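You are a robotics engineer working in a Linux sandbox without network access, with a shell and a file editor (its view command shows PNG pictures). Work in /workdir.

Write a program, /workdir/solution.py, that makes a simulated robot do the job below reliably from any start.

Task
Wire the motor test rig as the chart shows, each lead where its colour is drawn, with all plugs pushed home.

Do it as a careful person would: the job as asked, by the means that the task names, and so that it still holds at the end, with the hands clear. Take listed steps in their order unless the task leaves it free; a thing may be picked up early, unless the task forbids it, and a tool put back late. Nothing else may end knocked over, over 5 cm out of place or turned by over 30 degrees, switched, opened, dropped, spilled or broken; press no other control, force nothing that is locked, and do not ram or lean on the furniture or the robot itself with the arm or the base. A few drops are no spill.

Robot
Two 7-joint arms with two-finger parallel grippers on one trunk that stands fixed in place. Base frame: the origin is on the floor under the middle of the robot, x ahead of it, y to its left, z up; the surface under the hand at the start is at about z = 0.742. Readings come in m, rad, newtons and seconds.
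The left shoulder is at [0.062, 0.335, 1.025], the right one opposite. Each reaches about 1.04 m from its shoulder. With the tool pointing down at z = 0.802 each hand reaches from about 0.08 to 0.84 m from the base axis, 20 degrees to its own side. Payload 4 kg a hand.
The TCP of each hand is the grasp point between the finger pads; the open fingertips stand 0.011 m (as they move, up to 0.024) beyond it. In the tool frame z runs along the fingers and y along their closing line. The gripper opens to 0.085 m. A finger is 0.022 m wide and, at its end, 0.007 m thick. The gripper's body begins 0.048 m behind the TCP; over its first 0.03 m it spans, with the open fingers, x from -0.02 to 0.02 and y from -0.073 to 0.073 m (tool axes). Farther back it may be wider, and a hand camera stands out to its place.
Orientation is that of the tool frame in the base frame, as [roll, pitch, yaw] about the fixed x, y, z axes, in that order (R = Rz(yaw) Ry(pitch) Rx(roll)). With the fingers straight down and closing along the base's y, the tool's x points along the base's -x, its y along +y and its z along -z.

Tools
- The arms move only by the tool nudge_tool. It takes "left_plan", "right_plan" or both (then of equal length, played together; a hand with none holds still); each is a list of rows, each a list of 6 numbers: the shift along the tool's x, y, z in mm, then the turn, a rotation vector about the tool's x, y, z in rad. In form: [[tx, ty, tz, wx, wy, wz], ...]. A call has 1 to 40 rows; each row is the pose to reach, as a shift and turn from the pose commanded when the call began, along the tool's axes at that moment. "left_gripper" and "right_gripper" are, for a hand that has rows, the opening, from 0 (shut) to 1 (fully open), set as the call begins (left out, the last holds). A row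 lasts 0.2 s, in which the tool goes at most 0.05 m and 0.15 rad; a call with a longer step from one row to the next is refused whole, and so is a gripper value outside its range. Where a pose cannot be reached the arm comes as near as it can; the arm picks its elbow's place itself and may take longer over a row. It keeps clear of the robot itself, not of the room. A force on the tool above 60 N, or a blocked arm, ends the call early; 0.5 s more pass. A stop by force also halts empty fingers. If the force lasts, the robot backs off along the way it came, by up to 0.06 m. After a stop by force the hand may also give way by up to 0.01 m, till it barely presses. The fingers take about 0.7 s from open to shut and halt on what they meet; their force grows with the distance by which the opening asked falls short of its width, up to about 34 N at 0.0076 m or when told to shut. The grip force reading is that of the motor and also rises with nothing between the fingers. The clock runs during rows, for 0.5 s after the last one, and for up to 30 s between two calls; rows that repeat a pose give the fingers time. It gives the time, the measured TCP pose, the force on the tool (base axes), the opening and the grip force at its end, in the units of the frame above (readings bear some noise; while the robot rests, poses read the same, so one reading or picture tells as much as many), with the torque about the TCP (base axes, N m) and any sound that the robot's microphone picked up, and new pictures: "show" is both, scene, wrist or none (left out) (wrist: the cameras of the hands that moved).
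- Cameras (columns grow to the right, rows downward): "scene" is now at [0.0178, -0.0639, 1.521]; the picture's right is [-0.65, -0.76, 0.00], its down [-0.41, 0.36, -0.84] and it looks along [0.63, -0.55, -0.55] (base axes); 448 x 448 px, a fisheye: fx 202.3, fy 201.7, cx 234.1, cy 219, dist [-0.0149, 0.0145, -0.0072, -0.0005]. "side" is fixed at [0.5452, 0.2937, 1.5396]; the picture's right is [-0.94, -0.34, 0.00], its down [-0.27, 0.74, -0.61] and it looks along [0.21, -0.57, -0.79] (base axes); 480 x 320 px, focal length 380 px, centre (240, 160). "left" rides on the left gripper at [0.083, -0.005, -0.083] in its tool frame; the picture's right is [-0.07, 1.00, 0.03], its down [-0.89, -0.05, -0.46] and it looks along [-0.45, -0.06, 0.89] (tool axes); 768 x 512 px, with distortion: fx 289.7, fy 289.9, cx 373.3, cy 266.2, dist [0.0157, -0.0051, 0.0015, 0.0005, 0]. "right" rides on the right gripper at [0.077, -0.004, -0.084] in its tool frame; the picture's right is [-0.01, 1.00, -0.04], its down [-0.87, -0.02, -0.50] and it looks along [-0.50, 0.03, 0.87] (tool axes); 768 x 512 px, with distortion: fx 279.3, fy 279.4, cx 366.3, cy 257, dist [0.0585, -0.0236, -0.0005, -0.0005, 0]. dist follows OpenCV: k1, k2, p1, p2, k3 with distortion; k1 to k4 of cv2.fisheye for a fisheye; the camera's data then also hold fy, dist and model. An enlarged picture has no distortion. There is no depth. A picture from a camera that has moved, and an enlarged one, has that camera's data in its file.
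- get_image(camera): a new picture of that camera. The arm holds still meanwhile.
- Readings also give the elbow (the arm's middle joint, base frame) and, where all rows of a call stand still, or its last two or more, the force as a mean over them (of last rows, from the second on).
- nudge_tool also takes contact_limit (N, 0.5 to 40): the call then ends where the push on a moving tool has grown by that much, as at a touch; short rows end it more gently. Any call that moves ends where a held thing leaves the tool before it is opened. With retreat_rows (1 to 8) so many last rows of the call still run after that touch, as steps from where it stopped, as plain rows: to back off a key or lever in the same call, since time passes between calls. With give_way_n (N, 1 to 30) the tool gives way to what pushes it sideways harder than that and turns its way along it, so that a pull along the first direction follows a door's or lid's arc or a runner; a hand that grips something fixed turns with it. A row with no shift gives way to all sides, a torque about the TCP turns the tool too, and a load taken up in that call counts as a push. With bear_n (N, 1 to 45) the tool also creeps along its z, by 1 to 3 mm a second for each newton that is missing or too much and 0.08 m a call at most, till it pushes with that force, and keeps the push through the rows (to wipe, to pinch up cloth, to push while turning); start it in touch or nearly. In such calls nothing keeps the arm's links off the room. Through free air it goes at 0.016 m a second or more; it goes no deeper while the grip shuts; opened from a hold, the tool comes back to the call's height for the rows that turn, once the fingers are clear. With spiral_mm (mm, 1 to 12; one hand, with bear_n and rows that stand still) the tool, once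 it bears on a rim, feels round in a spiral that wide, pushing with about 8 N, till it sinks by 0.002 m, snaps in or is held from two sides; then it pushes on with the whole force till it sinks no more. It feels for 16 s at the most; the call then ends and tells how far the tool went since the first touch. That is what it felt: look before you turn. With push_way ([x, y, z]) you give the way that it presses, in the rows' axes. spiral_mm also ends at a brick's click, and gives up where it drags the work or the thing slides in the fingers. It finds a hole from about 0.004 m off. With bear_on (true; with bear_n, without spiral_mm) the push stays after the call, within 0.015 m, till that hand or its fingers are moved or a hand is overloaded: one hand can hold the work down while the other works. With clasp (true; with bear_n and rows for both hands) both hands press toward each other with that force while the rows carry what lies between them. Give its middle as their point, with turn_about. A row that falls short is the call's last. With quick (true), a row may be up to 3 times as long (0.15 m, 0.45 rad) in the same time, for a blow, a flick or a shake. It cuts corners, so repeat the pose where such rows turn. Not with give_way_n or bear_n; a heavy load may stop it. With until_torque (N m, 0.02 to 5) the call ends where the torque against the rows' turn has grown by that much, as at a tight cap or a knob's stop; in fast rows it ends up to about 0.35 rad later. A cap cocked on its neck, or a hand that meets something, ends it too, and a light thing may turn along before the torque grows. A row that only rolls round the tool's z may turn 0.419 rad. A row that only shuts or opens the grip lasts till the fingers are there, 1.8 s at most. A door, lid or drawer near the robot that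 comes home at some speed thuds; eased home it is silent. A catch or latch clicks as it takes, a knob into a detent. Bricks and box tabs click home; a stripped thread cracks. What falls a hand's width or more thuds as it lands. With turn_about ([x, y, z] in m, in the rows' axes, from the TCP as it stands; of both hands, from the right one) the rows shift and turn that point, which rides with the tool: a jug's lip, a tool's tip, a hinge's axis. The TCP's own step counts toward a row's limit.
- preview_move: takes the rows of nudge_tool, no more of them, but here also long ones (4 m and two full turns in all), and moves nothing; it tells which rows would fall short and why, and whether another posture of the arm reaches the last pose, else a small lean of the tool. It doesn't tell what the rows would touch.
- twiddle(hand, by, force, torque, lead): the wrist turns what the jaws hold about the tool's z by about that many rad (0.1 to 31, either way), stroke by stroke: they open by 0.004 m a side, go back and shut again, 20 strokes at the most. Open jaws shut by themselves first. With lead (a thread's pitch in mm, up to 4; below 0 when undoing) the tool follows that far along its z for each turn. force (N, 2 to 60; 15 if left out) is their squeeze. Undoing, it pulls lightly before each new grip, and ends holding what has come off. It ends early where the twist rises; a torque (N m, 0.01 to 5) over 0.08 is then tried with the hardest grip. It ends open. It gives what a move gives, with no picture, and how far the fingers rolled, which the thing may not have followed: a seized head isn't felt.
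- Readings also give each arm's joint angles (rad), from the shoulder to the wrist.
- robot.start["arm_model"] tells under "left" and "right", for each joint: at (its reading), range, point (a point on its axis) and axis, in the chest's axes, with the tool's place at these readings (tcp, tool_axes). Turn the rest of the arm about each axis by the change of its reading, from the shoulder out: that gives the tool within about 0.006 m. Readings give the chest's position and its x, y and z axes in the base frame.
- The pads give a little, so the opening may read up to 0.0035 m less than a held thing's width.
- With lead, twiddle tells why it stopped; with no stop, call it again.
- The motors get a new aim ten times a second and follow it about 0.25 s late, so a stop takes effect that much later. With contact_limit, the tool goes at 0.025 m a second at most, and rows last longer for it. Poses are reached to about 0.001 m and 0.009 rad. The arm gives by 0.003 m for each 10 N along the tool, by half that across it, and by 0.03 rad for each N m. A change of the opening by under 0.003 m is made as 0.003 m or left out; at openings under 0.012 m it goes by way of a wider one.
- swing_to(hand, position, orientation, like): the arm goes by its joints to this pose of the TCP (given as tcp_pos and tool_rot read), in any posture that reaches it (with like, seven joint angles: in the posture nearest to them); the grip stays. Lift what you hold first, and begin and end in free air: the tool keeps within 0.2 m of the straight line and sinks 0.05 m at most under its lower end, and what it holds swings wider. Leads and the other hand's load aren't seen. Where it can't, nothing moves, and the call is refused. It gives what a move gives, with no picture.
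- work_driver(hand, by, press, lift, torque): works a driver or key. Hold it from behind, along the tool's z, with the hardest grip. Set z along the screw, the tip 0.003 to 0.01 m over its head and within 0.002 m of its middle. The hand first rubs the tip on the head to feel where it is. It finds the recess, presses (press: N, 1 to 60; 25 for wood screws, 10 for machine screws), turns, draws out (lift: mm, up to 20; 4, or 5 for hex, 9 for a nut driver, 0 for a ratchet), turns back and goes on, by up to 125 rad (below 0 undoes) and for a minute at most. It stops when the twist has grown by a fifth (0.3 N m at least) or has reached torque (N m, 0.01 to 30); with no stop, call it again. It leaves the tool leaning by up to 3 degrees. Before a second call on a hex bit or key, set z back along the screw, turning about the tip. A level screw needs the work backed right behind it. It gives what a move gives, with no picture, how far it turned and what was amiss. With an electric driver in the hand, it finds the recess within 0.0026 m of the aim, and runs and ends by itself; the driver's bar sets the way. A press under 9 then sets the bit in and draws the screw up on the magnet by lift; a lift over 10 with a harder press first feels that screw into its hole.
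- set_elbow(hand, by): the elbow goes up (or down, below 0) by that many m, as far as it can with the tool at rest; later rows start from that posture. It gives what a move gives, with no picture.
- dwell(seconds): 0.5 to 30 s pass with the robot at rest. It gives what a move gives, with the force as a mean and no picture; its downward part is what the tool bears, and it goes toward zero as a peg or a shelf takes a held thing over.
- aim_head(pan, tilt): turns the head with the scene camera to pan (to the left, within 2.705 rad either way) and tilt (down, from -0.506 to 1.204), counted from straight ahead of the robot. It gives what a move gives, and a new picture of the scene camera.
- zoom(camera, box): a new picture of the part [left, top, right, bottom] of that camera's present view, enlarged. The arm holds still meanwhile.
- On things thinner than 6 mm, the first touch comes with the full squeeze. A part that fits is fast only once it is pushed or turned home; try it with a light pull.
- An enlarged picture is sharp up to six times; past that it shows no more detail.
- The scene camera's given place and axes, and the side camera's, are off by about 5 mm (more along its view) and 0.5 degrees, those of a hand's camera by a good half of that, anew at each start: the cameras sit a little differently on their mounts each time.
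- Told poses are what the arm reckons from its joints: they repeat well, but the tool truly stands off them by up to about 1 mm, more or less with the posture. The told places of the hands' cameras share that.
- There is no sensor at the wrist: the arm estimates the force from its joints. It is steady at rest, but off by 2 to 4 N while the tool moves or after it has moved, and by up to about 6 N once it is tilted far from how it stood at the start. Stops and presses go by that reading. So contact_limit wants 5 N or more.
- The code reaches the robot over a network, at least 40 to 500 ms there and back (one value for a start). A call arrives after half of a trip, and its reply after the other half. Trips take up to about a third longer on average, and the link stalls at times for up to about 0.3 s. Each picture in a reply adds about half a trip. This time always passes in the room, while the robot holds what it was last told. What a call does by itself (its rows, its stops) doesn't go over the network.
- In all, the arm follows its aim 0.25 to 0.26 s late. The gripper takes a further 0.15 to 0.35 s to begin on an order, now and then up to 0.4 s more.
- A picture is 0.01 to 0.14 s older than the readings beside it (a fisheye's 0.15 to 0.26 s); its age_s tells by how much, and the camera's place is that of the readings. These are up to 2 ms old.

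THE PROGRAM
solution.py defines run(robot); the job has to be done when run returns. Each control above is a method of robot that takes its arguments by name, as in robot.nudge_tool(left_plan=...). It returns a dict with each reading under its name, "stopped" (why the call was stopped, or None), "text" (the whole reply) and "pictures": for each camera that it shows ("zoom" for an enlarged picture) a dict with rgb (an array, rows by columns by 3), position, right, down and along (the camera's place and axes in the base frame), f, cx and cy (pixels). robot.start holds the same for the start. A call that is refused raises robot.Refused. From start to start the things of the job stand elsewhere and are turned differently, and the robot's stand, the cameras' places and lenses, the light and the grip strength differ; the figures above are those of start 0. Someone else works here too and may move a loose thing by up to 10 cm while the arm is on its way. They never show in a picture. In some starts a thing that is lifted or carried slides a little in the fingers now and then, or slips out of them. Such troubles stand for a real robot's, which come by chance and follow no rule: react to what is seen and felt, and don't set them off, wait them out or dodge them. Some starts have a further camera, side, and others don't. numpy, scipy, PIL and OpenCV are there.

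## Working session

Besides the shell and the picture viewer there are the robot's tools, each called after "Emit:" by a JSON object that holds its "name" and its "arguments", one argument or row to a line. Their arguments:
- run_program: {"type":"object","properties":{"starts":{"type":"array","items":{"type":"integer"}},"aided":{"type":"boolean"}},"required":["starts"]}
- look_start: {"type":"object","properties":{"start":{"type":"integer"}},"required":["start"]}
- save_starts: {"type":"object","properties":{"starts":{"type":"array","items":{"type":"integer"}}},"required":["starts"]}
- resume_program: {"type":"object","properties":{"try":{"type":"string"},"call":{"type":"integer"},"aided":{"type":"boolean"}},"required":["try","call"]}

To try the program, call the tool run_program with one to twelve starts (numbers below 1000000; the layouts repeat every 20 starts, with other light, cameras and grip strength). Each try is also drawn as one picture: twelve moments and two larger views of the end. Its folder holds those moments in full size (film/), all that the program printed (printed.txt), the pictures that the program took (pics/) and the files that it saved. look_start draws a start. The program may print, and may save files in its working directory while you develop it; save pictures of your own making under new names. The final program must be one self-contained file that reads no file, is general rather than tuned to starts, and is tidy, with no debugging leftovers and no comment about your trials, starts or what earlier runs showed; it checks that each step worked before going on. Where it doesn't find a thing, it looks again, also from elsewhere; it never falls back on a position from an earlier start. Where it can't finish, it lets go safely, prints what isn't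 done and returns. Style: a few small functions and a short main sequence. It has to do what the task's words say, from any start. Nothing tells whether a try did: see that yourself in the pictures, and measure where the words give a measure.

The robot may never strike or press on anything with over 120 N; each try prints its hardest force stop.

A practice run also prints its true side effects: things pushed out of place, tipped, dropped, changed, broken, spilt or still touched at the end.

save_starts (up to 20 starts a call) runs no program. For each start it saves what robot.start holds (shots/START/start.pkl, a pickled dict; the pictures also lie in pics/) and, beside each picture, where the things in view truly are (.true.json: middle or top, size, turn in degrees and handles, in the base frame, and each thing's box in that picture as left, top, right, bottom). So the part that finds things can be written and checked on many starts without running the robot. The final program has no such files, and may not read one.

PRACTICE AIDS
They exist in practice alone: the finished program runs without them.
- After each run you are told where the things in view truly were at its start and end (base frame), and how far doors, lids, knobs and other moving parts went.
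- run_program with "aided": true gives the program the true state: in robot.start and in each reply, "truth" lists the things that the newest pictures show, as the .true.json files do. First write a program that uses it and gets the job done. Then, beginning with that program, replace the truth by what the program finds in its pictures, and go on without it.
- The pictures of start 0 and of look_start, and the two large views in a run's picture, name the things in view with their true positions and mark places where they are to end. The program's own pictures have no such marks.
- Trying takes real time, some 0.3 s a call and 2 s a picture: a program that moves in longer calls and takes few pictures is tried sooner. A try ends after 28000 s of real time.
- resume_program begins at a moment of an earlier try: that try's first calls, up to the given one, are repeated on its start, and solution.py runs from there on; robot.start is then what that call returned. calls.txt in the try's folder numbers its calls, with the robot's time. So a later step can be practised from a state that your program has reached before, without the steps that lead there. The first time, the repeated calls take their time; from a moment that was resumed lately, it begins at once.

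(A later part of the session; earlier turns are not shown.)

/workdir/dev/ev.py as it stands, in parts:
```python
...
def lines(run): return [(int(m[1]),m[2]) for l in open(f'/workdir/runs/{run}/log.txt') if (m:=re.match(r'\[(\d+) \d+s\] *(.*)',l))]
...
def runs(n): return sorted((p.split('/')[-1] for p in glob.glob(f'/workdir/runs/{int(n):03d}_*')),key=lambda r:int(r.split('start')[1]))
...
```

```bash
cd /workdir; cat dev/src/40_rig.py dev/src/50_plugs.py
```

```text
# ---------------------------------------------------------------- finding the rig

def tints(rgb):
    """Colours with most of their brightness taken out."""
    rgb = np.asarray(rgb, np.float32) + 20
    mean = rgb.mean(-1, keepdims=True)
    return rgb / mean + 0.1 * np.log(mean)


def match_modules(view, frames, background):
    """Seeks the row of coloured modules in the plane of each frame. Returns its likeliest pose and how well it fits."""
    spots = grid(-262.5, 263, -67.5, 83, TOP, 5)
    pattern = np.full(spots.shape, background)
    for left, right, colour in MODULES:
        pattern[(spots[..., 0] >= left) & (spots[..., 0] <= right) & (abs(spots[..., 1] - 10) < 55)] = colour
    found = []
    for frame in frames:
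        area = carry(frame, grid(-900, 900, -400, 400, TOP, 5))
        fit = cv2.matchTemplate(tints(view.colours(area)), tints(pattern), cv2.TM_CCOEFF_NORMED)
        places = area[:fit.shape[0], :fit.shape[1]] - frame[:3, :3] @ spots[0, 0]
        fit[(np.linalg.norm((places - frame[:3, 3]) * [2, 1, 1], axis=-1) > 650) | ~view.shows(places, 20)] = -1
        best = np.unravel_index(fit.argmax(), fit.shape)
        found.append((pose(places[best] - frame[:3, 3]) @ frame, fit[best]))
    return max(found, key=lambda item: item[1])


def find_rig(robot):
    """The rough pose of the rig in the base frame, from the head camera."""
    frames = pose([550, 0, ROUGH_TABLE_HEIGHT], np.outer(range(-170, -9, 2), Z))
    for least, tilt in ((0.65, 0.85), (0.45, 1)):
        for pan in (0, -0.6, 0.6):
            rig, fit = match_modules(head_view(robot, pan, tilt, 0.72), frames, 140)
            if fit > least:
                return rig
    raise Setback('the rig is not in sight')


def line_inks(view, drawing):
    """The shares of red, green and blue that the line drawn from each socket takes out of the paper."""
    strip = logs(view.colours(carry(drawing, grid(-280, 281, -62, -50, TOP, 1)))).mean(0)
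    ink = np.maximum(median_filter(strip, (31, 1)) - strip, 1e-3)
    combs = [np.int_(280 + shift + scale * SOCKETS[:, :1] + np.arange(-4, 5))
             for shift in range(-16, 17, 2) for scale in np.arange(0.92, 1.1, 0.01)]
    comb = max(combs, key=lambda comb: np.sqrt(ink[comb].max((1, 2))).sum())
    return unit([line[line.max(1).argmax()] for line in ink[comb]])


def read_chart(robot, rig):
    """The colour of the lead for each socket. The chart draws the modules to scale, with a line from each socket."""
    for aside, up in ((0, 130), (100, 180), (-100, 180), (0, 60)):
        x, y, z = carry(rig, [aside, 470, up])[0] - 1000 * robot.start['pictures']['scene']['position']
        view = head_view(robot, np.arctan2(y, x), np.arctan2(-z, np.hypot(x, y)), 0.29)
        frames = [view.camera @ pose(view.f / scale * Z, turn * Z) @ pose(turn=180 * X)
                  for scale in np.arange(0.39, 0.54, 0.02) for turn in range(-21, 13, 3)]
        drawing, fit = match_modules(view, frames, 225)
        likeness = line_inks(view, drawing) @ unit(INKS).T
        if fit > 0.5 and likeness.max(1).min() > 0.95 and (np.bincount(likeness.argmax(1)) == 2).all():
            return likeness.argmax(1)
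    raise Setback('the chart could not be read')


def ring_strength(view, area):
    """How much each spot of a level grid of 0.5 mm looks like the middle of a socket's ring."""
    image = logs(view.colours(area))
    radius = np.hypot(*np.mgrid[-22:23, -22:23]) / 2
    bands = [np.clip(half + 0.25 - abs(radius - middle), 0, 0.5) for middle, half in ((3.4, 0.4), (5, 0.5), (7, 0.6), (8.8, 0.6))]
    gap, inner, outer, beyond = (cv2.filter2D(image, -1, band / band.sum()) for band in bands)
    return np.sqrt(np.maximum(((inner - gap) * (outer - beyond)).sum(-1), 0))


def find_rings(view):
    """The sockets that a picture shows, each with the pixel of its middle."""
    patches = {i: socket + grid(-34, 34, -34, 34, 0, 0.5) for i, socket in enumerate(SOCKETS) if view.shows(socket, 40)}
    strengths = {i: ring_strength(view, patch) for i, patch in patches.items()}
    together = sum(cv2.dilate(np.sqrt(s), np.ones((9, 3))) for s in strengths.values()) + np.zeros((136, 136))
    row, column = np.unravel_index(together.argmax(), together.shape)
    near = np.hypot(*(np.indices(together.shape) - [[[row]], [[column]]])) < 12
    rings = []
    for i, strength in strengths.items():
        weight = np.maximum(strength * near - 0.7 * strength[near].max(), 0)
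        if strength[near].max() > 0.2:
            rings.append((SOCKETS[i], view.pixels((patches[i] * weight[..., None]).sum((0, 1)) / weight.sum())))
    return rings


def adjust(arm, sightings):
    """Fits the rig's pose and the camera's seat to the rings seen. Returns their misses in mm."""
    start = arm.rig

    def misses(x):
        arm.rig, arm.mount = start @ pose(x[:3], x[3] * Z), pose(x[4:7], x[7:])
        result = [x[4:7] / 10, x[7:]]
        for view, told, rings in sightings:
            view.camera = np.linalg.inv(arm.rig) @ told @ arm.mount
            result += [(view.pixels(socket) - pixel) * 250 / view.f for socket, pixel in rings]
        return np.concatenate(result)

    return abs(misses(least_squares(misses, np.zeros(10), loss='soft_l1', f_scale=0.4).x)[6:])


def calibrate(arm):
    """Looks at the sockets from several sides, to learn just where the rig stands and how the camera sits."""
    near = np.clip(carry(np.linalg.inv(arm.rig), arm.shoulder)[0, 0], -150, 150)
    sightings = []
    for x, way, up in ((-140, -Z, Y), (140, -Z, Y), (near, -X - Z, X), (near, 0.7 * Y - Z, X), (near, 0.6 * Y - Z, Y),
                       (near, X - Z, -X), (near, 0.3 * Y - Z, -X - Y)):
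        with suppress(Setback):
            view = arm.look(np.array([x, 0, TOP]), way, 240, 95, up)
            sightings.append((view, arm.rig @ view.camera @ np.linalg.inv(arm.mount), find_rings(view)))
            misses = adjust(arm, sightings)
    if len(sightings) < 3 or len(misses) < 24 or np.median(misses) > 0.7:
        raise Setback('the sockets were not made out')
    mat = arm.look(np.array([near, 210, 0]), 0.3 * Y - Z, 280, 110)
    arm.grey = np.median(mat.colours(grid(near - 150, near + 150, 140, 280, 0, 5)), (0, 1))


# ---------------------------------------------------------------- finding plugs

Plug = namedtuple('Plug', 'pose colour fit')
# What counts for each part of a plug's outline: an edge along it, the colour within, the colour without, a bias.
STROKE_WEIGHTS = np.float32([     # for black plugs, for the others
    [(1.7, 1.5, 0.1, -1), (1.6, 1.1, -0.5, -0.7)],      # flank
    [(2.4, 2.9, -1.5, -1.4), (1.8, 2, -2.5, -1.2)],     # end
    [(1.8, 2.9, -1.4, 0), (2.2, 2.1, -2, -0.3)],        # sleeve
    [(1.6, -1.4, 0.9, -0.3), (1.5, -0.7, 0.1, -0.4)],   # pin
    [(-0.7, 0.3, 0, -1.2), (-0.4, 0.4, 0.2, -1.2)],     # inside
    [(-0.9, -0.2, -0.1, -0.2), (-0.7, -0.1, 0, -0.2)],  # past a flank's corner
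    [(-1.3, -0.3, 0.2, -0.4), (-0.9, 0.1, 0.1, -0.3)],  # past an end's corner
    [(0.4, 0.2, 0.2, -0.1), (0.6, 0, 0, -0.1)]])        # the ridge that faces the camera


def colour_masks(rgb, grey, reach):
    """How much each pixel has each of the leads' colours. Black is what is darker than its surroundings within reach."""
    curves = np.dstack([np.interp(range(256), (0, level, 255), (0, 1, 255 / grey.mean())) for level in grey])
    hue, saturation, value = cv2.split(cv2.cvtColor(cv2.LUT(rgb, np.float32(curves)), cv2.COLOR_RGB2HSV))
    vivid = ramp(saturation * value / np.sqrt(value + 0.1), 0.17, 0.3)
    hue = (hue + 60) % 360 - 60
    masks = [vivid * ramp(hue, *HUES[name][:2]) * ramp(hue, *HUES[name][:1:-1]) for name in COLOURS[1:]]
    around = cv2.morphologyEx(value.clip(0.2, 1.1), cv2.MORPH_CLOSE, np.ones((2 * int(reach) + 1,) * 2))
    return np.float32([(1 - vivid) * ramp(value / around, 0.95, 0.4)] + masks)


def edge_field(rgb):
    """The sharp edges of a picture, as complex numbers whose angle is twice that of the edge."""
    detail = cv2.GaussianBlur(logs(rgb), None, 0.9) - cv2.GaussianBlur(logs(rgb), None, 5)
    down, right = np.gradient(detail, axis=(0, 1))
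    field = ((down - 1j * right) ** 2).sum(-1)
    return field / (cv2.dilate(abs(field), np.ones((3, 3))) + 0.003)


def eye_map(edges, scale):
    """How much the edges run round each pixel as they do round the metal eye in a plug's rear end."""
    rows, columns = (np.indices((2 * int(4 * scale) + 1,) * 2) - int(4 * scale)) / scale
    band = ramp(abs(np.hypot(rows, columns) - 2.6), 1.3, 0.7)
    ring = -np.exp(2j * np.arctan2(rows, columns)) * band / band.sum()
    return ramp(np.minimum(*(cv2.filter2D(part(edges), -1, part(ring)) for part in (np.real, np.imag))), 0.075, 0.2)


def outline_strokes():
    """The strokes by which a plug is known: ends, radii, half size of the core, part, and side (0: toward the camera)."""
    flank, end, sleeve, pin, inside, past_flank, past_end, ridge = range(8)
    core = np.array([4.8, 4.8, 13.8])
    edges = [(Z, -13, 0, flank), (Z, 0, 13, flank), (Z, -28, -18, past_flank), (Z, 18, 28, past_flank)]
    edges += [(way, *edge) for way in (X, Y) for edge in ((-4.8, 4.8, end), (-16, -8, past_end), (8, 16, past_end))]
    strokes = [((a * way, b * way), (1.1, 1.1), core * (1 - way), part) for way, a, b, part in edges]
    strokes += [((7.5 * X + SLEEVE * Z, 16 * X + SLEEVE * Z), (3.8, 2.9), 0 * core, sleeve),
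                ((16 * Z, 31 * Z), (1.7, 1.7), 0 * core, pin), ((-12 * Z, 12 * Z), (2, 2), 0 * core, inside)]
    strokes = [stroke + (side,) for stroke in strokes for side in (-1, 1)]
    return [np.float32(column) for column in zip(*strokes, ((-12 * Z, 12 * Z), (1, 1), core * (1 - Z), ridge, 0))]


class Matcher:
    """Tells how well plugs in given poses agree with one picture."""
    ends, radii, cores, parts, sides = outline_strokes()

    def __init__(self, view, grey, target):
        self.view = view
        self.scale = view.f / np.linalg.norm(target - view.camera[:3, 3])       # pixels to a mm
        self.masks = colour_masks(cv2.GaussianBlur(view.rgb, None, 0.7), grey, 12 * self.scale)
        self.edges = edge_field(view.rgb)
        self.eyes = eye_map(self.edges, self.scale)
        self.blurred = {}

    def blurred_by(self, blur):
        """Two harmonics of the edges' angles and the eye map, spread out by so many mm."""
        if blur not in self.blurred:
            both = np.dstack([self.edges, self.edges ** 2 / (abs(self.edges) + 1e-6)]).astype(np.complex64)
            sigma = blur * self.scale
            both = cv2.GaussianBlur(both.view(np.float32), None, sigma) * np.float32(np.hypot(1, sigma))
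            eyes = cv2.dilate(self.eyes, np.ones((2 * int(sigma) + 1,) * 2))
            self.blurred[blur] = both.view(np.complex64).reshape(-1, 2).T.copy(), eyes
        return self.blurred[blur]

    def index(self, at):
        height, width = self.edges.shape
        return (at.imag + 0.5).clip(0, height - 1).astype(int) * width + (at.real + 0.5).clip(0, width - 1).astype(int)

    def sample(self, image, points):
        return image.take(self.index(self.view.pixels(points) @ [1, 1j]))

    def cues(self, poses, colour, blur):
        """For each pose and stroke: the edge along it, the colour within and without, and one; all times its length."""
        sight = np.einsum('ni,nij->nj', poses[:, :3, 3] - self.view.camera[:3, 3], poses[:, :3, :3])[:, None]
        out = unit(np.cross(self.ends[:, 1] - self.ends[:, 0], sight) * self.sides[:, None] - 1e-3 * sight)[:, :, None]
        rim = self.ends + np.sign(out) * self.cores[:, None] + out * self.radii[..., None]
        rim = self.view.pixels(carry(poses, rim.reshape(len(poses), -1, 3))).astype(np.float32).view(np.complex64)
        start, run = rim[:, ::2, 0], rim[:, 1::2, 0] - rim[:, ::2, 0]
        spots = start + run * np.float32([0.1, 0.37, 0.63, 0.9])[:, None, None]
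        way = run / (abs(run) + 1e-6)
        twice, fourfold = self.blurred_by(blur)[0].take(self.index(spots), 1).mean(1)
        edge = np.minimum((twice * way.conj() ** 2 + fourfold * way.conj() ** 4).real / 2, 1)
        step = 1j * way * self.sides * np.float32((0.5 + blur) * self.scale)
        inner, outer = (self.masks[colour].take(self.index(spots + side * step)).mean(0) for side in (1, -1))
        return np.stack([edge, inner, outer, 1 + 0 * edge], -1) * abs(run)[..., None] / self.scale

    def fits(self, poses, colour, blur):
        """About 1 for a plug in plain view, about 0 for the best that clutter gives."""
        outline = (self.cues(poses, colour, blur) * STROKE_WEIGHTS[self.parts.astype(int), min(colour, 1)]).sum((1, 2))
        rear = carry(poses, -15 * Z)[:, 0]
        shown = ramp((unit(rear - self.view.camera[:3, 3]) * poses[:, :3, 2]).sum(1), 0.55, 0.8)
        return outline / 170 + shown * (0.55 * self.sample(self.blurred_by(blur)[1], rear) - 0.2) + 0.3 * min(colour, 1)


def nudged(poses, steps):
    """Poses shifted (three numbers), turned about the outer axes (three) and rolled about their own z (one)."""
    result = pose(turn=steps[..., 3:6]) @ poses @ pose(turn=steps[..., 6:] * Z)
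    result[..., :3, 3] = poses[..., :3, 3] + steps[..., :3]
    return result


def refine(judge, poses, spread, blurs, count=30):
    """Improves each pose by trying others round it (spread: mm and degrees)."""
    rows = np.arange(len(poses))[:, None]
    for blur in blurs:
        steps = RANDOM.normal(size=(len(poses), count, 7)) * spread * blur
        fits = judge(nudged(poses[:, None], steps).reshape(-1, 4, 4), blur).reshape(-1, count)
        poses = nudged(poses, steps[rows, np.argsort(-fits)[:, :count // 10]].mean(1))
    return poses


def best_variants(judge, poses, variants, blur):
    """For each pose the variant that fits best."""
    return poses @ variants[np.argmax([judge(poses @ variant, blur) for variant in variants], 0)]


def best_apart(judge, poses, blur, count, spacing=0):
    """So many of the poses that fit best, no two of them closer than the spacing."""
    poses, kept = poses[np.argsort(-judge(poses, blur))], []
    while len(poses) and len(kept) < count:
        kept.append(poses[0])
        poses = poses[1:][np.linalg.norm(poses[1:, :3, 3] - poses[0, :3, 3], axis=1) >= spacing]
    return np.array(kept)


def ways_round(step):
    """The turns of a plug end for end and about its axis, in steps."""
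    return np.array([pose(turn=flip * X) @ pose(turn=roll * Z) for flip in (0, 180) for roll in range(0, 360, step)])


def plug_judge(matchers, terrain, colour):
    """A function that tells how well plugs in given poses fit all pictures without sinking into the ground."""
    def judge(poses, blur):
        sunk = 4 - terrain.gaps(poses, [-9 * Z, 9 * Z, 11 * X + SLEEVE * Z], 1)
        doubt = 0.05 * (sunk - blur).clip(0, 12) + 0.1 * poses[:, 2, 2].clip(0) ** 2
        return np.mean([matcher.fits(poses, colour, blur) for matcher in matchers], 0) - doubt
    return judge


def patches(matchers, space, colour, count):
    """So many points of a space at which all pictures show most clearly a patch that is wider than a cord."""
    clearness = []
    for matcher in matchers:
        mask = cv2.blur(matcher.masks[colour], (int(10 * matcher.scale),) * 2)
        mask -= cv2.erode(mask, np.ones((int(23 * matcher.scale),) * 2))
        clearness.append(matcher.sample(mask, space) * matcher.view.shows(space))
    clearness = np.mean(clearness, 0) + np.min(clearness, 0)
    return space[np.argsort(-clearness)[:np.clip((clearness > 0.25).sum(), 1, count)]]


def find_plugs(matchers, terrain, space, colour):
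    """The likeliest plugs of a colour whose middles lie in a space, from pictures taken from several sides."""
    judge, effort = plug_judge(matchers, terrain, colour), 1 if colour else 3
    axes = np.array([pose(turn=turn * Z) @ pose(turn=tilt * Y) @ pose(turn=90 * Z)
                     for tilt, step in ((90, 20), (115, 24), (140, 36), (162, 72), (180, 360)) for turn in range(0, 360, step)])
    spread = (1, 1, 1.5, 5, 5, 4, 10)
    poses = best_variants(judge, pose(patches(matchers, space, colour, 700 * effort)), axes, 2)
    for count, spacing, blurs in ((60, 5, (2, 1.5)), (20, 3, (1.2, 1))):
        poses = best_variants(judge, best_apart(judge, poses, blurs[0], count * effort, spacing), ways_round(45), blurs[1])
        poses = refine(judge, poses, spread, blurs)
    found = []
    for rough in best_apart(judge, poses, 1, 2 + effort, 11):
        poses = rough @ ways_round(30)
        for count, blurs in ((8, (1.5, 1)), (3, (1, 0.7, 0.7)), (1, (0.7, 0.5, 0.5, 0.5, 0.3, 0.3))):
            poses = best_apart(judge, refine(judge, poses, spread, blurs), 0.5, count)
        found.append(Plug(poses[0], colour, judge(poses, 0.5)[0]))
    return distinct(found)


def distinct(plugs):
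    """The best of each group of plugs that fill the same place."""
    kept = []
    for plug in sorted(plugs, key=lambda plug: -plug.fit):
        if all((abs(difference(other.pose, plug.pose)[0]) > (9, 9, 22)).any() for other in kept):
            kept.append(plug)
    return kept
```

```bash
cd /workdir; cat dev/src/55_looking.py dev/src/60_plan.py; cat dev/dbg.py dev/sub.py; cat dev/t39.py dev/st.py
```

```text
def look_round(arm, target, radius):
    """Matchers for pictures of a place from three sides; one of them looks into the gap behind the rig if need be."""
    inward, views = arm.inward(target), []
    aside, third = 0.4 * np.cross(inward, Z), (0.35 if 30 < target[1] < 45 + radius else -0.6) * inward
    for way in (aside, third, -aside, -0.3 * inward):
        with suppress(Setback):
            views.append(arm.look(target, way + RANDOM.uniform(-0.08, 0.08, 3) - Z, 190 + radius, radius, others=views))
        if len(views) == 3:
            return [Matcher(view, arm.grey, target) for view in views]
    raise Setback('a place cannot be looked at from enough sides')


def cord_points(matchers, plug_pose):
    """Points round a plug where all pictures show something thin in one of the leads' colours."""
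    middle = plug_pose[:3, 3]
    space = np.concatenate([middle * [1, 1, 0] + grid(-50, 50, -50, 50, z, 2) for z in np.arange(3, middle[2] + 30, 3)])
    window = np.ones((int(7 * matchers[0].scale),) * 2)
    thin = [[matcher.sample(cv2.morphologyEx(mask, cv2.MORPH_TOPHAT, window), space) for mask in matcher.masks]
            for matcher in matchers]
    points = space[np.min(thin, 0).max(0) > 0.5]
    return points[(abs(carry(np.linalg.inv(plug_pose), points)) > [8, 8, 17]).any(1)]


def free_spot(arm, near):
    """A clear spot on the mat behind the rack, in easy reach of the arm and of a lead that comes from a place."""
    target = np.array([np.clip(near[0], -150, 150), 205, 0])
    matcher = Matcher(arm.look(target, 0.2 * Y - Z, 280, 135), arm.grey, target)
    area = target + grid(-180, 180, -80, 90, 3, 2)
    free = np.pad(np.uint8(matcher.sample(matcher.masks.max(0), area) < 0.5), 1)
    room = 2 * cv2.distanceTransform(free, cv2.DIST_L2, 5)[1:-1, 1:-1]
    worth = np.minimum(room, 45) + 0.12 * area @ arm.inward(target) - 0.3 * np.linalg.norm(area - near, axis=2).clip(245)
    return area.reshape(-1, 3)[(worth - 99 * (area[..., 1] < 165)).argmax()]


def cord_across(arm, socket):
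    """The way to push a cord that lies across a socket, or None where no sharp edge crosses a ring round it."""
    view = arm.look(SOCKETS[socket], -Z, 210, 30)
    spots = np.outer(np.arange(8.5, 11.1, 0.5), np.exp(1j * np.radians(range(0, 360, 2))))
    colours = np.float32(view.colours(SOCKETS[socket] + np.dstack([spots.real, spots.imag, 0 * spots.real])))
    colours = logs(colours + 0.3 * colours.max(2, keepdims=True))
    edges = spots[abs(correlate1d(colours, [1, 0, -3, 0, 3, 0, -1], axis=1, mode='wrap')).max(2) > 1]
    if len(edges) < 8:
        return None
    way = np.sqrt(-((edges - edges.mean()) ** 2).sum())
    return unit([way.real, way.imag, 0]) * np.sign(((edges.mean() + 8j) / way).real)


# ---------------------------------------------------------------- planning

# tool: the pose to grip in; held: the plug's pose in the tool's frame; square: the pads hold its body square to its axis.
Grasp = namedtuple('Grasp', 'cost tool held opening square')
# socket and seated (the plug's pose in it) are None where the plug has to be laid out afresh first.
Plan = namedtuple('Plan', 'cost grasp socket seated')
COST = attrgetter('cost')
PLAY = 8        # how much wider than what they take the fingers open


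def random_grips(plug_pose, count):
    """Poses of the fingertips' middle at random points of a plug, and whether each closes square to its axis."""
    square = RANDOM.random(count) < 0.5
    across = (plug_pose @ pose(turn=np.outer(range(0, 360, 5), Z)))[:, :3, 0]
    line = np.where(square[:, None], RANDOM.choice(across[abs(across[:, 2]) < 0.45], count),
                    unit(unit(RANDOM.normal(size=(count, 3)) * [1, 1, 0]) + RANDOM.normal(0, 0.15, (count, 1)) * Z))
    skeleton = np.r_[np.outer(range(-12, 30, 3), Z), np.outer(range(11, 17), X) + SLEEVE * Z]
    frames = pose(carry(plug_pose, np.where(square[:, None], -11 * Z, RANDOM.choice(skeleton, count))))
    down = unit(np.cross(line, np.cross(line, Z)))
    frames[:, :3, :3] = np.stack([np.cross(line, down), line, down], 2)
    aside, depth, lean = RANDOM.uniform((-10, 2, -62), (10, 14, 62), (count, 3)).T
    near_upright = np.where(square, 1, RANDOM.uniform(0.2, 0.8, count))
    return frames @ pose(turn=np.outer(lean * near_upright, Y)) @ pose(np.outer(aside, X) + np.outer(depth * near_upright, Z)), square


def close_on(plug_pose, grips):
    """For each grip: where the plug's middle lies between the pads, its width there, and how poorly it is held."""
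    x, y, z = np.moveaxis(carry(np.float32(np.linalg.inv(grips) @ plug_pose), np.float32(PLUG_POINTS)), -1, 0)
    within = np.minimum(11 - abs(x), -z)
    sides = np.array([y, -y])
    reach = sides.max(2, where=within > -2, initial=0)
    touching = ramp(sides - reach[..., None], -2.5, 0) * ramp(within, -1, 2) + 1e-9
    touch = ((x + 1j * z) * touching).sum(2) / touching.sum(2)
    width = reach.sum(0)
    offset = 2 * abs(touch[0] - touch[1]) / (width + 4)
    scant = 2.5 / np.sqrt(1 + touching.sum(2).min(0)) + 8 / (ramp(within, 0, 3).sum(1) + 0.1)
    shallow = 1.5 * ramp((within * touching).max(2).min(0), 3.2, 0.5)
    grazing = 0.8 * ramp(within.max(1, where=(sides > reach[..., None] + 2).any(0), initial=-9), -4.5, -2)
    return (reach[0] - reach[1]) / 2, width, offset + scant + shallow + grazing


def random_grasps(terrain, plug_pose, clutter, count=2000):
    """Those of many random grasps of a plug that keep off the rig; they cost more the more clutter they would catch."""
    grips, square = random_grips(plug_pose, count)
    play, gaps = RANDOM.uniform(4, PLAY + 4, count).clip(5, PLAY), np.full(count, np.inf)
    for _ in range(2):      # the second time lifted off the ground
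        grips = pose(np.outer((1.2 - gaps).clip(0, 15), Z)) @ grips
        middle, width, cost = close_on(plug_pose, grips)
        grips, opening = grips @ pose(np.outer(middle, Y)), width + play
        tools = grips @ pose(np.outer(-fingertip(width), Z))
        gaps = terrain.finger_gaps(tools, opening, 1)
    cost = cost + 0.4 * (PLAY - play)
    clear = np.flatnonzero((gaps > 0.9) & (cost < 7) & (opening < 65))
    cost[clear] += sum(0.5 * (terrain.finger_gaps(tools[clear], opening[clear], margin) < -3) for margin in (3, 5))
    x, y, z = np.moveaxis(carry(np.linalg.inv(tools[clear]), RANDOM.permutation(clutter)[:400]), -1, 0)
    caught = (abs(x) < 12) & (abs(abs(y) - width[clear, None] / 2 - 8) < 7) & (z < fingertip(0) + 1)
    cost[clear] += 4 - 4 * np.exp(-caught.sum(1) * max(len(clutter) / 400, 1) / 50)
    held = np.linalg.inv(tools) @ plug_pose
    skew = abs(held[:, 1, 2]) * np.hypot(held[:, 0, 2], held[:, 2, 2])        # only corners are pinched
    return [Grasp(cost[i] + 2 * skew[i], tools[i], held[i], opening[i], square[i] and abs(held[i, 1, 3]) < 0.3) for i in clear]


def grasps(terrain, plug_pose, clutter, failed):
    """The best grasps of a plug, one for each way to turn the hand. Those like the tool poses that failed cost more."""
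    found = {}
    for grasp in sorted(sum((random_grasps(terrain, plug_pose, clutter) for _ in range(8)), []), key=COST):
        kind = (grasp.square, *np.round(grasp.held[0, :3] * (4 if grasp.square else 1.5)), *np.round(5 * grasp.tool[:2, 2]))
        if kind not in found and terrain.room(grasp.tool) > 5:
            alike = sum(apart(tool, grasp.tool)[0] < 20 and abs(tool[:3, 1] @ grasp.tool[:3, 1]) > 0.9 for tool in failed)
            found[kind] = grasp._replace(cost=grasp.cost + alike)
    return list(found.values())


def reach_cost(arm, tool):
    """How awkward it is for an arm to come down to a pose; infinite if it can't."""
    return max(arm.postures(pose(height * Z) @ tool)[1].min(initial=np.inf) for height in (0, 60))


def insertions(arm, grasp, sockets, leeway=0):
    """The ways to put a plug that is held by its body straight into a socket, all but the last mm of leeway.

    Best are those with the cord to the back and the camera looking down along the pin.
    """
    slant = np.degrees(np.arctan2(grasp.held[0, 2], grasp.held[2, 2]))      # of the pin, toward the camera's side
    if not grasp.square or not -100 - leeway < slant < 60:
        return
    turns = np.arange(-180, 180, 10)
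    for socket in sockets:
        seats = pose(SOCKETS[socket] + 15 * Z, np.outer(turns, Z)) @ facing(0 * Z, -Z, Y)
        tools = pose(leeway * Z) @ seats @ np.linalg.inv(grasp.held)
        room = arm.terrain.room(tools)
        costs = np.minimum((turns / 70) ** 2, 3) + np.interp(slant, (-66, -45, -20, -5, 10, 30), (0, 1, 1, 0, 0, 1.5))
        costs += (ramp(room, 30, 0) + (arm.terrain.finger_gaps(tools, 17, 3) < 3)) / 2
        for i in np.flatnonzero((arm.terrain.finger_gaps(tools, 15, 1) > 0) & (room > 3)):
            cost = costs[i] + 0.6 * reach_cost(arm, tools[i]) + apart(tools[i], grasp.tool)[0] / 300
            yield Plan(cost, grasp, socket, seats[i])


def best_plan(arm, candidates, sockets, detour):
    """The cheapest thing for an arm to do with a plug; laying it out afresh costs the detour."""
    best = Plan(np.inf, None, None, None)
    for grasp in candidates:
        cost = 1.3 * grasp.cost + 0.4 * reach_cost(arm, grasp.tool)
        if cost + 0.5 < best.cost:
            plans = [plan._replace(cost=cost + plan.cost) for plan in insertions(arm, grasp, sockets)]
            best = min([best, Plan(cost + detour + 1 + grasp.tool[2, 2], grasp, None, None)] + plans, key=COST)
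    return best




# ---- development wrapper
import pickle as _pk, time as _tm, traceback as _tb
np.set_printoptions(precision=1, suppress=True, linewidth=200)
_L = open('log.txt', 'w'); _D = open('ev.pkl', 'wb'); _S = dict(t=0, n=0, views=[], text='', truth=None)
def _log(*a): print(f"[{_S['n']} {_S['t']:.0f}s]", *a, file=_L, flush=True)
def _pack(v): return dict(png=cv2.imencode('.jpg', v.rgb, [1, 96])[1], f=v.f, centre=v.centre, camera=v.camera)
def _ev(kind, **k): _pk.dump(dict(kind=kind, n=_S['n'], views=[_pack(v) for v in _S['views']], **k), _D); _D.flush()
def _wrap(owner, name, after=None, clear=False):
    old = owner[name] if isinstance(owner, dict) else getattr(owner, name)
    def new(*a, **k):
        if clear: _S['views'] = []
        r = old(*a, **k)
        after(r, *a, **k)
        return r
    owner.__setitem__(name, new) if isinstance(owner, dict) else setattr(owner, name, new)
def _p(p): return f"{COLOURS[p.colour]} {p.fit:.2f} at {p.pose[:3,3]} pin {p.pose[:3,2]} sl {p.pose[:3,0]}"
def _slant(h): return round(np.degrees(np.arctan2(h[0, 2], h[2, 2])), 1)
_G = globals()
_wrap(Arm, 'picture', lambda r, *a: _S['views'].append(r))
_wrap(Setback, '__init__', lambda r, s, m: _log('SETBACK', m, '<', ' '.join(f.name for f in _tb.extract_stack()[-9:-2] if f.name not in ('new',))))
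_sw = Arm.swing
def _swing(arm, tool, joints): _log('  swing', np.round(apart(arm.tool, tool)), arm.joints - joints, 'hold' * int(arm.holding)); _sw(arm, tool, joints)
Arm.swing = _swing
def _play(r, arm, tools, *a, **k):
    if r or 'bear_n' in k or 'out of reach' in _S['text']:
        _log('  play', {x: k[x] for x in k if x != 'push_way'}, (r or '').split('hand): ')[-1].split(';')[0].replace('the force on the tool changed by as much as was asked', 'TOUCH').replace('it sank and bears again, or is held from two sides', 'SANK')[:80], 'OUT' * ('out of reach' in _S['text']), 'at', arm.tool[:3, 3], 'd', arm.tool[:3, 3] - tools[-1][:3, 3], 'F', arm.force @ arm.rig[:3, :3], 'w', round(arm.width, 1))
_wrap(Arm, 'play', _play)
_wrap(_G, 'read_chart', lambda r, *a: _log('chart', r))
_wrap(_G, 'calibrate', lambda r, arm: (_log('calibrated', arm.side, arm.rig[:3, 3], arm.grey), _S.update(views=[]), _ev('cal', side=arm.side, rig=arm.rig, mount=arm.mount, grey=arm.grey)))
def _scan(r, job, target, radius, colours):
    if radius > 100: _log('SURVEY', target.round(), ' | '.join(f'{COLOURS[p.colour]} {p.fit:.2f} {p.pose[:3,3].round().astype(int)}' for p in r[1])); _ev('survey', plugs=[tuple(p) for p in r[1]], grey=job.arm.grey, target=target, colours=list(colours))
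    else: _log('  scan', target.round(), ' | '.join(f'{COLOURS[p.colour]} {p.fit:.2f}' for p in r[1])); _ev('scan', plugs=[tuple(p) for p in r[1]], grey=job.arm.grey, target=target); _S['target'] = target
_wrap(Job, 'scan', _scan, True)
_wrap(Job, 'locate', lambda r, job, c: (_log('INSPECT', job.arm.side, _p(r[0]), 'moved', round(np.linalg.norm(_S['target'] - r[0].pose[:3, 3]))), _ev('inspect', plug=tuple(r[0]), rough=(pose(_S['target']), c, 1), clutter=np.float32(r[1]), grey=job.arm.grey, filled=job.filled)))
_wrap(Job, 'plan', lambda r, job, rough: (_log(f' plan {r[1].cost:.1f} grasp {r[1].grasp.cost:.1f} o{r[1].grasp.opening:.0f} sq{int(r[1].grasp.square)} slant', _slant(r[1].grasp.held), 'z', r[1].grasp.tool[:3, 2], 'socket', r[1].socket, None if r[1].socket is None else r[1].seated[:2, 0]), _S.update(views=[]), _ev('plan', grasp=tuple(r[1].grasp), socket=r[1].socket)))
_wrap(_G, 'pick', lambda r, arm, g, t: _log(' picked w', round(arm.width, 1), 'miss', (r - g.held)[:3, 3], 'F', arm.force))
_wrap(Arm, 'read', lambda r, arm, reply: setattr(arm, 'force', np.array(reply[arm.side + '_wrist_force'])))
_wrap(_G, 'hoist', lambda *a: _log(' HOISTED'))
_wrap(Job, 'reject', lambda r, j, s: _log(' REJECT', s))
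_wrap(Matcher, 'fits', lambda r, *a: _S.update(fit=r[0]))
_wrap(_G, 'see_in_hand', lambda r, arm, held, c: (_log(f" in hand {_S['fit']:.2f} d", (r - held)[:3, 3], 'tip(plug axes)', ((carry(r, TIP * Z) - carry(held, TIP * Z)) @ held[:3, :3])[0], 'slant', _slant(held), _slant(r), 'w', round(arm.width, 1)), _ev('hand', plug=(r, c, _S['fit']), held=held, grey=arm.grey, tool=arm.tool)), True)
_wrap(_G, 'lay_down', lambda r, *a: _log(' laid', r[:3, 3], 'pin', r[:3, 2]))
_wrap(_G, 'press', lambda r, arm, s, *a: _log(' PRESS', s, r if r is None else round(r, 1), 'h', round(tip_height(arm, SOCKETS[s] + 30 * Z), 1), arm.snapped))
_wrap(_G, 'cord_across', lambda r, arm, s: (r is None or _log(' CORD across', s, r), _ev('socket', socket=s, way=r)), True)
_wrap(_G, 'feel_height', lambda r, arm: (_log(' felt', arm.rig[2, 3]), _ev('cal', side=arm.side, rig=arm.rig, mount=arm.mount, grey=arm.grey)))
_wrap(Job, '__init__', lambda r, job, robot: _S.update(job=job))
class _R:
    def __init__(s, r): s._r = r
    def __getattr__(s, n):
        f = getattr(s._r, n)
        if n in ('start', 'Refused'): return f
        def call(**k):
            _S['n'] += 1
            if _S['t'] > _S.get('cap', 2800): raise TimeoutError
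            r = f(**k); _S['t'] = r.get('time_s', _S['t']); _S['text'] = r.get('text', '')
            for l in _S['text'].split('\n'):
                if 'sound' in l.lower() or 'heard' in l.lower(): _log('  ', l[:100])
            return r
        return call
_run = run
def run(robot):
    t = _tm.time()
    try: _run(_R(robot))
    except TimeoutError: print('TIME', sorted(_S['job'].filled))
    except Exception: _log(_tb.format_exc()); print(_tb.format_exc()[-600:])
    _S['cap'] = 1e9
    with suppress(Exception):
        job = _S['job']; job.attempt(lambda: (_ for _ in ()).throw(Setback('end'))); _S['views'] = []
        for x in (-130, 130): job.arm.look(np.array([x, 70, 30]), 0.5 * Y - Z, 400, 150)
        _ev('end'); job.arm.park()
    _log('END real', round(_tm.time() - t), 'cpu', round(_tm.process_time())); print('sim', round(_S['t']), 'real', round(_tm.time() - t), 'cpu', round(_tm.process_time()))
def sub(f,*pairs):
    p='/workdir/dev/'+f; s=open(p).read()
    for a,b in zip(pairs[::2],pairs[1::2]):
        if isinstance(a,tuple):
            i=s.index(a[0]); j=s.index(a[1],i) if a[1] else len(s); s=s[:i]+b+s[j:]
        else:
            assert s.count(a)==1,(s.count(a),a); s=s.replace(a,b)
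    open(p,'w').write(s)
# presses: levels needed
from ev import *
for r in runs(sys.argv[1]):
    o=[]; k=''
    for n,l in lines(r):
        if l.startswith('plan'): k=''
        if 'bear_n' in l and 'spiral' not in l: k+=f"{float(re.search(r'at \[([^\]]*)\] d',l)[1].split()[2])-93.9:.1f}>"
        if l.startswith('PRESS'):
            if k: o.append(k[:-1])
            k=''
    print(r[9:],' '.join(o))
from ev import *
from collections import Counter
C=Counter()
for r in runs(sys.argv[1]):
    o=[]; t=0
    for n,l in lines(r):
        if l.startswith('SURVEY'): o[-1:]=[o[-1]+'|'] if o and o[-1][0]=='|' else o[-1:]+[f'|{n}']
        elif l.startswith('INSPECT'): col=l.split()[2]; col={'black':'K','red':'R','orange':'O','yellow':'Y','blue':'B'}[col]
        elif l.startswith('calibrated'): o.append('cal'+l.split()[1][0])
        elif l.startswith('plan'): s=l.split('socket ')[1].split()[0]; o.append(col+('r' if s=='None' else s))
        elif l.startswith('CORD'): o[-1]+='c'; C['cord']+=1
        elif 'spiral' in l: o[-1]+='~'; C['spiral']+=1
        elif 'left the tool' in l: o[-1]+='L'
        elif l.startswith('laid'): o[-1]+='_'; C['laid']+=1
        elif l.startswith(('HOISTED','REJECT')): o.append(l); C[l[:6]]+=1
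        elif l.startswith('swing'): C['swing']+=1
        elif l.startswith('PRESS') and 'top' not in l: p=l.split()[2]; k='N' if p in ('None','-inf') else '+' if abs(float(p))<1 else f'({p})'; o[-1]+=k; C['P'+k[0]]+=1
        elif l.startswith('SETBACK'):
            m=l[8:].split(' <')[0]; C[m+' <'+' '.join(l.split()[-2:])]+=1
            if 'no loose' in m: o.append(col+'?')
            elif 'gripped' in m: o.append(col+'!grip')
            elif o: o[-1]+='!'+{'nothing':'no','way':'held','rose':'rose','socket':'pin','fingers':'fing','down':'lay','at':'look','pose':'pose','reach':'reach','slipped':'slip'}.get(m.split()[-1],m.split()[-1])
    print(r[9:],':',' '.join(o))
for k,v in C.most_common(): print(v,k,end='; ')
```

```bash
cd /workdir/dev; cat ev.py t37.py; ls ../ ; ls ../runs 2>/dev/null | tail -14; ls ../tries 2>/dev/null | tail -14
```

```text
from data import *
import sys,re
def events(run):
    f=open(f'/workdir/runs/{run}/ev.pkl','rb')
    while True:
        try: yield pickle.load(f)
        except EOFError: return
def lines(run): return [(int(m[1]),m[2]) for l in open(f'/workdir/runs/{run}/log.txt') if (m:=re.match(r'\[(\d+) \d+s\] *(.*)',l))]
def outcome(L,n):
    o=[]
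    for k,l in L:
        if k<=n: continue
        if l.startswith(('INSPECT','SURVEY')): break
        if l.startswith('picked'): o.append('w'+l.split()[2])
        if 'left the tool' in l: o.append('LOST')
        if l.startswith('SETBACK'): o.append('!'+'.'.join(l.split('<')[0].split()[-2:]))
        if l.startswith('laid'): o.append('laid')
        if l.startswith('PRESS'): o.append('P'+':'.join(l.split()[1:]))
    return ' '.join(o)
def grasp_tile(e,g,text,n=200,r=45,vi=0):
    v=unpack(e['views'][vi]); P=e['plug'][0]; im=crop(v,P[:3,3],[P],f"{e['n']} {COLOURS[e['plug'][1]][:3]} f{e['plug'][2]:.2f}"+(f" c{g.cost:.1f} o{g.opening:.0f}" if g else ''),n,r)
    c=v.pixels(P[:3,3]); k=n/2/(v.f*r/np.linalg.norm(v.camera[:3,3]-P[:3,3]))
    if g:
        for s in (-1,1):
            q=carry(g.tool,[[x,s*(g.opening/2+y),23] for x,y in ((-11,0),(11,0),(11,6.5),(-11,6.5))])
            cv2.polylines(im,[np.int32((v.pixels(q)-c)*k+n/2)],True,(255,0,255),1,cv2.LINE_AA)
    cv2.rectangle(im,(0,n-15),(n,n),(0,0,0),-1); cv2.putText(im,text,(2,n-4),0,0.4,(255,255,255),1)
    return im
def tiles(run,keep=lambda t,g:True,**k):
    L=lines(run)
    for e in events(run):
        if e['kind']=='inspect': last=e
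        if e['kind']=='plan':
            t=outcome(L,e['n']); g=Grasp(*e['grasp'])
            if keep(t,g): yield grasp_tile(last,g,run.split('start')[1]+(' D ' if e['socket'] is not None else ' R ')+t,**k)
def runs(n): return sorted((p.split('/')[-1] for p in glob.glob(f'/workdir/runs/{int(n):03d}_*')),key=lambda r:int(r.split('start')[1]))
if __name__=='__main__':
    keep=eval('lambda t,g:'+(sys.argv[2] if len(sys.argv)>2 else 'True'))
    T=[t for r in (runs(sys.argv[1]) if '_' not in sys.argv[1] else [sys.argv[1]]) for t in tiles(r,keep)]; print(len(T)); sheet(T[:81],9)
# end pictures of given sockets: run start:socket ...
from ev import *
T=[]
for a in sys.argv[2:]:
    s,k=a.split(':'); e=[e for e in events(f'{int(sys.argv[1]):03d}_start{s}') if e['kind']=='end'][0]; p=SOCKETS[int(k)]+15*Z
    T.append(crop(unpack(e['views'][int(p[0]>0)]),p,[],a,300,45))
sheet(T,5)
dev
ev.pkl
log.txt
pics
runs
shots
solution.py
start0
view
014_start7
014_start9
015_start101
015_start102
015_start104
015_start105
015_start107
015_start110
015_start112
015_start113
015_start116
015_start117
015_start118
015_start119
```

```bash
cd /workdir/dev; export OMP_NUM_THREADS=1; python3 t39.py 15; python3 st.py 15
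```

```text
101 -0.3 5.7>-0.1 1.0 -0.3 -0.4 -0.2 -0.2 -0.5
102 -0.3 -0.3 -0.5 -0.2 0.0 0.0 -0.2 -0.2 -0.4
104 -0.3 0.3 3.6>-0.4 1.1 0.5 0.8 3.8>1.7>1.7>1.7 4.5>0.1
105 -0.1 0.0 -0.1 -0.2 2.2>0.9 4.1>-0.1 -0.2 -0.2 7.8>7.3>6.8>-25.0 -0.1 4.4>1.5
107 4.6>-0.3 4.1>0.0 4.6>1.3 3.6 4.2>-0.3 4.5>-0.2 -0.2 4.3>-0.3 4.2>1.4 -0.3 5.2>4.6
110 
112 -0.3 -0.1 -0.2 -0.2 1.0 -0.1 -0.1 -0.3 -0.2
113 -0.1 -0.2 -0.1 -0.1 0.0 2.7>1.5 -0.2 -0.1 -0.2
116 -0.3 -0.3
117 0.0 -0.1 -0.1 -0.2 -0.2 -0.1 0.1
118 5.3>-0.1 4.3>4.3 5.3>-0.1 4.6>0.0 4.6>4.2 0.9 5.1>-0.1 0.8 5.5>1.0 4.9>-0.3
119 0.7 4.6>0.0 0.7 0.4 1.1 4.9>1.2 0.5 0.6 4.7>-0.1 1.0
101 : calr |50|| Kr_ K4+ |134|||| Kr_ K0+ Or_ Or!held O5!plug O5!pose Or!held Or!held O5!fing O3!fing O5+ |469 Or_ O3~+ Yr_ Yr!held Yr!held Y8~+ Yr!held Y6!plug Yr!held Y6!held!held |753 Y6!plug Y6~+ Br!held B9~+ Br!held |917 B7~+ Rr_ R1c R1+ R2+++++++++++!end
102 : calr |52|| K0+ |113 Kr_ K4+ B9+ B7~+ Or_ Or_ O5+ O3+ R1+ Rr_ R2+ Y8+ Y6~+++++++++++!end
104 : call |51|| K0~+ K4~+ Or_ Or_ O3~+ Or_ O5~+ Y6!roseL!held Y6!rose!held Yr_ Y8~+ |420 Yr_ Y6~+ Br_ B7~(1.9) REJECT 7 |572 Br_ B7ccc B7!pin_ B7ccc B7!pin_ B7ccc B7!pin_ B7ccc B7!pin_ Br_ B7ccc B7!pin_ B7ccc B7!pin_ Br_ B7ccc B7!pin_ B7ccc B9~+ |1187||||||||||!pose|!found|||||||!end
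105 : calr |50|| Kr_ K0!pin_ K4~+ Kr_ K0~+ Or_ Or_ Or_ O5L!rose O5+ O3+ Y8~+ Y6!fing_ Y6!fing_ Yr_ Y6+ Rr!held Rr_ R2~+ R1+ B9~~+ B7c B7!pose_ B7~++++++++++N |870|||||| B9~+++++++++++!end
107 : calr |52|| O5~~+ Or_ |148|| O3~+ K0~~N |247 K0!pose_ K0~+ |335| Kr!held |375 Kr!held Kr_ K4~+ R1~+ R2~+ Yr_ Y8~+ Yr!held |654 Y6~~!pin_ Y6~+ |759 B9~~+ |808 Br_ B7~+++++++++++!end
110 : calr |53|| Y6+ Yr_ Y8+ Kr_ K0+ K4+ B9+ B7+ Rr_ R2+ R1+ O3!rose!held Or!held O5~+ Or |551|| Or!plug O3!plug O3!fing Or_ Or_ O3++++++N++++ O5~+++++++++++!end
112 : calr |50|| R2~+ Rr_ R1~+ K4~+ Kr_ K0~+ OrL!rose_ O5~+ |334| O3~+ Y8~+ Y6!fing_ Y6+ Br!fing Br_ B9~+ B7!fing B7~~!pin!held |636 Br!held |670 Br_ B7~~!pin_ Br!held B7++N++++++++ |839|||||| R1~+++++++++++!end
113 : calr |50|| K4+ Kr_ K0+ R1+ Rr_ R2+ Or_ O5+ |324 Or_ O3c O3+ Y8+ Y6+ Br_ B9+ B7~+++++++++++!end
116 : calr |50|| B9+ |101||| Br_ B7+ Or_ O3~+ Or_ O5+ Rr_ R1~+ R2~~N |425|||| R2!rose!held Rr_ R2~+ Yr_ Yr_ Y8+ Yr_ Y6+ Kr_ K4+ |753||| Kr!held |800 Kr_ K0+++++++++++!end
117 : calr |53|| K0!fing K0+ K4~~+ Rr_ R1+ Rr_ R2~+ Or!plug Or_ O3+ O5!pin_ O5+ B9~+ Br_ B7+ Y8+ Yr_ Y6+++++++++++!end
118 : calr |52|| Kr_ Kr_ K4~+ K0c K0~+ Or_ Or_ O5~+ |325 O3!plug O3!pin_ Or_ O3L!held O3~+ R1~+ Rr_ R2~+ Y8~+ Yr!plug Y6!plug Yr!held Y6~+ BrL!plug B9~+ B7~+++++++++++!end
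119 : calr |53|| B7~+ B9!pin_ B9~+ Kr_ Kr_ K0~+ Kr_ K4~+ O5~+ Or_ O3~+ Y8~+ Yr_ Y6~+ R1~+ |589||| Rr_ R2c R2~+++++++++++!end
428 swing; 257 P+; 90 laid; 84 spiral; 29 cord; 24 the hand was held up on its way <lay_down travel; 14 the pin did not find the socket <advance insert; 12 end <attempt <lambda>; 10 the fingers missed the plug <advance pick; 6 something is in the way of the fingers <advance pick; 6 the hand was held back as it rose <advance rise; 5 PN; 3 the plug has turned too far in the fingers <advance insert; 2 the hand was held up on its way <insert travel; 2 there is no way to a pose <insert travel; 1 there is no way to a pose <pick travel; 1 P(; 1 REJECT; 1 there is no way to a pose <look travel; 1 no blue plug was found <plan locate; 
```

```bash
cd /workdir/dev; export OMP_NUM_THREADS=1; ls ../runs/015_start101; cat > t40.py <<'EOF'
# last insertion for each socket: sleeve direction, press heights
from ev import *
for r in runs(sys.argv[1]):
    o={}; k=''; cur=None
    for n,l in lines(r):
        if l.startswith('plan'):
            k=''; m=re.search(r'slant (\S+).*socket (\d) \[(.*)\]',l); cur=None
            if m: v=np.float64(m[3].split()); cur=(int(m[2]),round(np.degrees(np.arctan2(-v[0],v[1]))),round(float(m[1])))
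        if 'bear_n' in l and 'spiral' not in l: k+=f"{float(re.search(r'at \[([^\]]*)\] d',l)[1].split()[2])-93.9:.1f}>"
        if l.startswith('PRESS'):
            s=int(l.split()[1])
            if cur and cur[0]==s: o[s]=f'{s}:t{cur[1]},s{cur[2]},{k}'; cur=None
            elif s in o: o[s]+='|'+l.split()[4]
            k=''
    print(r[9:],' '.join(o.values()))
EOF
python3 t40.py 15
```

```text
calls.txt
ev.pkl
film
film.png
log.txt
pics
printed.txt
solution.py
101 4:t0,s-65,-0.3>|1.6 0:t-79,s-71,5.7>-0.1>|0.2 5:t-18,s-74,1.0>|3.2 3:t18,s-58,-0.3>|0.1 8:t-11,s-84,|0.9 6:t0,s-61,-0.4>|0.2 9:t-11,s-82,-0.2>|-0.0 7:t0,s1,|0.0 1:t11,s-52,-0.2>|-0.1 2:t-29,s-66,-0.5>|0.0
102 0:t0,s-62,-0.3>|-0.1 4:t0,s-53,-0.3>|-0.0 9:t-11,s-71,-0.5>|-0.3 7:t53,s-73,-0.2>|0.4 5:t0,s-67,0.0>|-0.1 3:t-61,s-60,0.0>|0.1 1:t-18,s-62,-0.2>|-0.2 2:t0,s-63,-0.2>|0.0 8:t-53,s-89,-0.4>|0.1 6:t-18,s-54,|-0.2
104 0:t-11,s-58,-0.3> 4:t-61,s-88,0.3> 3:t-53,s-82,3.6>-0.4> 5:t-72,s-88,1.1> 8:t37,s-80,0.5> 6:t61,s-74,0.8> 7:t29,s40,3.8>1.7>1.7>1.7> 9:t0,s-61,4.5>0.1>
105 4:t-11,s-70,-0.1>|0.1|0.0 0:t-11,s-66,0.0>|0.0|0.2 5:t0,s-67,-0.1>|0.2|0.0 3:t-61,s-86,-0.2>|0.0|0.2 8:t-18,s-67,2.2>0.9>|3.3|3.3 6:t-53,s-73,4.1>-0.1>|0.0|0.1 2:t90,s-78,-0.2>|0.0|-0.1 1:t53,s-88,-0.2>|0.2|0.0 9:t-29,s-86,4.4>1.5>|3.4 7:t-90,s-80,-0.1>|-0.1|0.2
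107 5:t0,s-62,4.6>-0.3>|0.0 3:t-37,s-73,4.1>0.0>|0.0 0:t-11,s-59,4.6>1.3>|4.6 4:t-53,s-89,3.6>|0.2 1:t-18,s-62,4.2>-0.3>|0.1 2:t29,s-67,4.5>-0.2>|-0.2 8:t-18,s-78,-0.2>|-0.1 6:t-18,s-53,4.3>-0.3>|-0.0 9:t-90,s-72,4.2>1.4>|3.1 7:t-29,s-58,-0.3>|-0.3
110 6:t0,s-2,|-0.1|0.0 8:t0,s-66,|-0.1|-0.1 0:t0,s-64,|0.0|-0.0 4:t0,s-68,|-0.1|0.1 9:t-18,s-83,|0.1|-0.4 7:t-18,s-59,|-0.0|-0.4 2:t-18,s-67,|-0.2|-0.2 1:t-101,s-84,|0.0|0.0 5:t53,s-64,|-0.0 3:t-119,s-81,|-0.1|-0.1
112 2:t0,s-1,-0.3>|-0.1|0.1 1:t53,s-77,-0.2>|0.2 4:t-29,s-63,-0.1>|0.1|-0.1 0:t-61,s-84,-0.2>|0.0|0.1 5:t-29,s-65,-0.2>|0.1|0.2 3:t-11,s-62,1.0>|2.1|2.6 8:t-18,s-86,|0.3|0.6 6:t-53,s-90,-0.1>|0.2|0.1 9:t-72,s-87,-0.1>|0.1|0.1 7:t-37,s33,-0.3>|3.4|3.4
113 4:t-37,s-75,-0.1>|-0.0 0:t-18,s-59,-0.2>|0.1 1:t-37,s-69,|0.1 2:t-29,s-62,-0.1>|0.1 5:t0,s-68,-0.1>|0.1 3:t-18,s-64,0.0>|-0.0 8:t-18,s-75,2.7>1.5>|3.0 6:t-29,s-67,-0.2>|0.1 9:t-29,s-79,-0.1>|-0.3 7:t-37,s-83,-0.2>|-0.1
116 9:t0,s-5,|-0.0 7:t-53,s-76,|-0.0 3:t0,s-57,|-0.0 5:t-53,s-65,|-0.1 1:t0,s-57,|-0.0 2:t-79,s-62,|0.2 8:t-11,s-52,|-0.0 6:t-37,s-70,-0.3>|0.2 4:t0,s-49,|0.1 0:t-29,s-70,-0.3>|-0.0
117 0:t0,s-56,0.0>|-0.0 4:t-37,s-72,-0.1>|-0.1 1:t-18,s-65,-0.1>|0.0 2:t-29,s-59,|0.1 3:t53,s-66,-0.2>|0.4 5:t-11,s-54,|0.0 9:t-18,s-81,-0.2>|0.1 7:t-37,s-65,-0.1>|0.2 8:t-11,s-52,0.1>|0.1 6:t143,s-67,|0.1
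118 4:t0,s-65,5.3>-0.1>|0.1 0:t-11,s-61,4.3>4.3>|-0.0 5:t-37,s-73,5.3>-0.1>|-0.0 3:t-29,s-62,4.6>0.0>|0.3 1:t-18,s-65,4.6>4.2>|0.1 2:t-18,s-66,0.9>|0.3 8:t-18,s-69,5.1>-0.1>|0.2 6:t-79,s-77,0.8>|0.3 9:t-11,s-78,5.5>1.0>|0.3 7:t-53,s-67,4.9>-0.3>|0.1
119 7:t11,s11,0.7>|0.1 9:t-18,s-81,4.6>0.0>|0.1 0:t-61,s-83,0.7>|-0.0 4:t-18,s-66,0.4>|-0.0 5:t0,s-61,1.1>|0.1 3:t-29,s57,4.9>1.2>|2.7 8:t-61,s-82,0.5>|-0.1 6:t-29,s-61,0.6>|0.2 1:t-29,s-61,4.7>-0.1>|-0.0 2:t11,s-56,1.0>|-0.1
```

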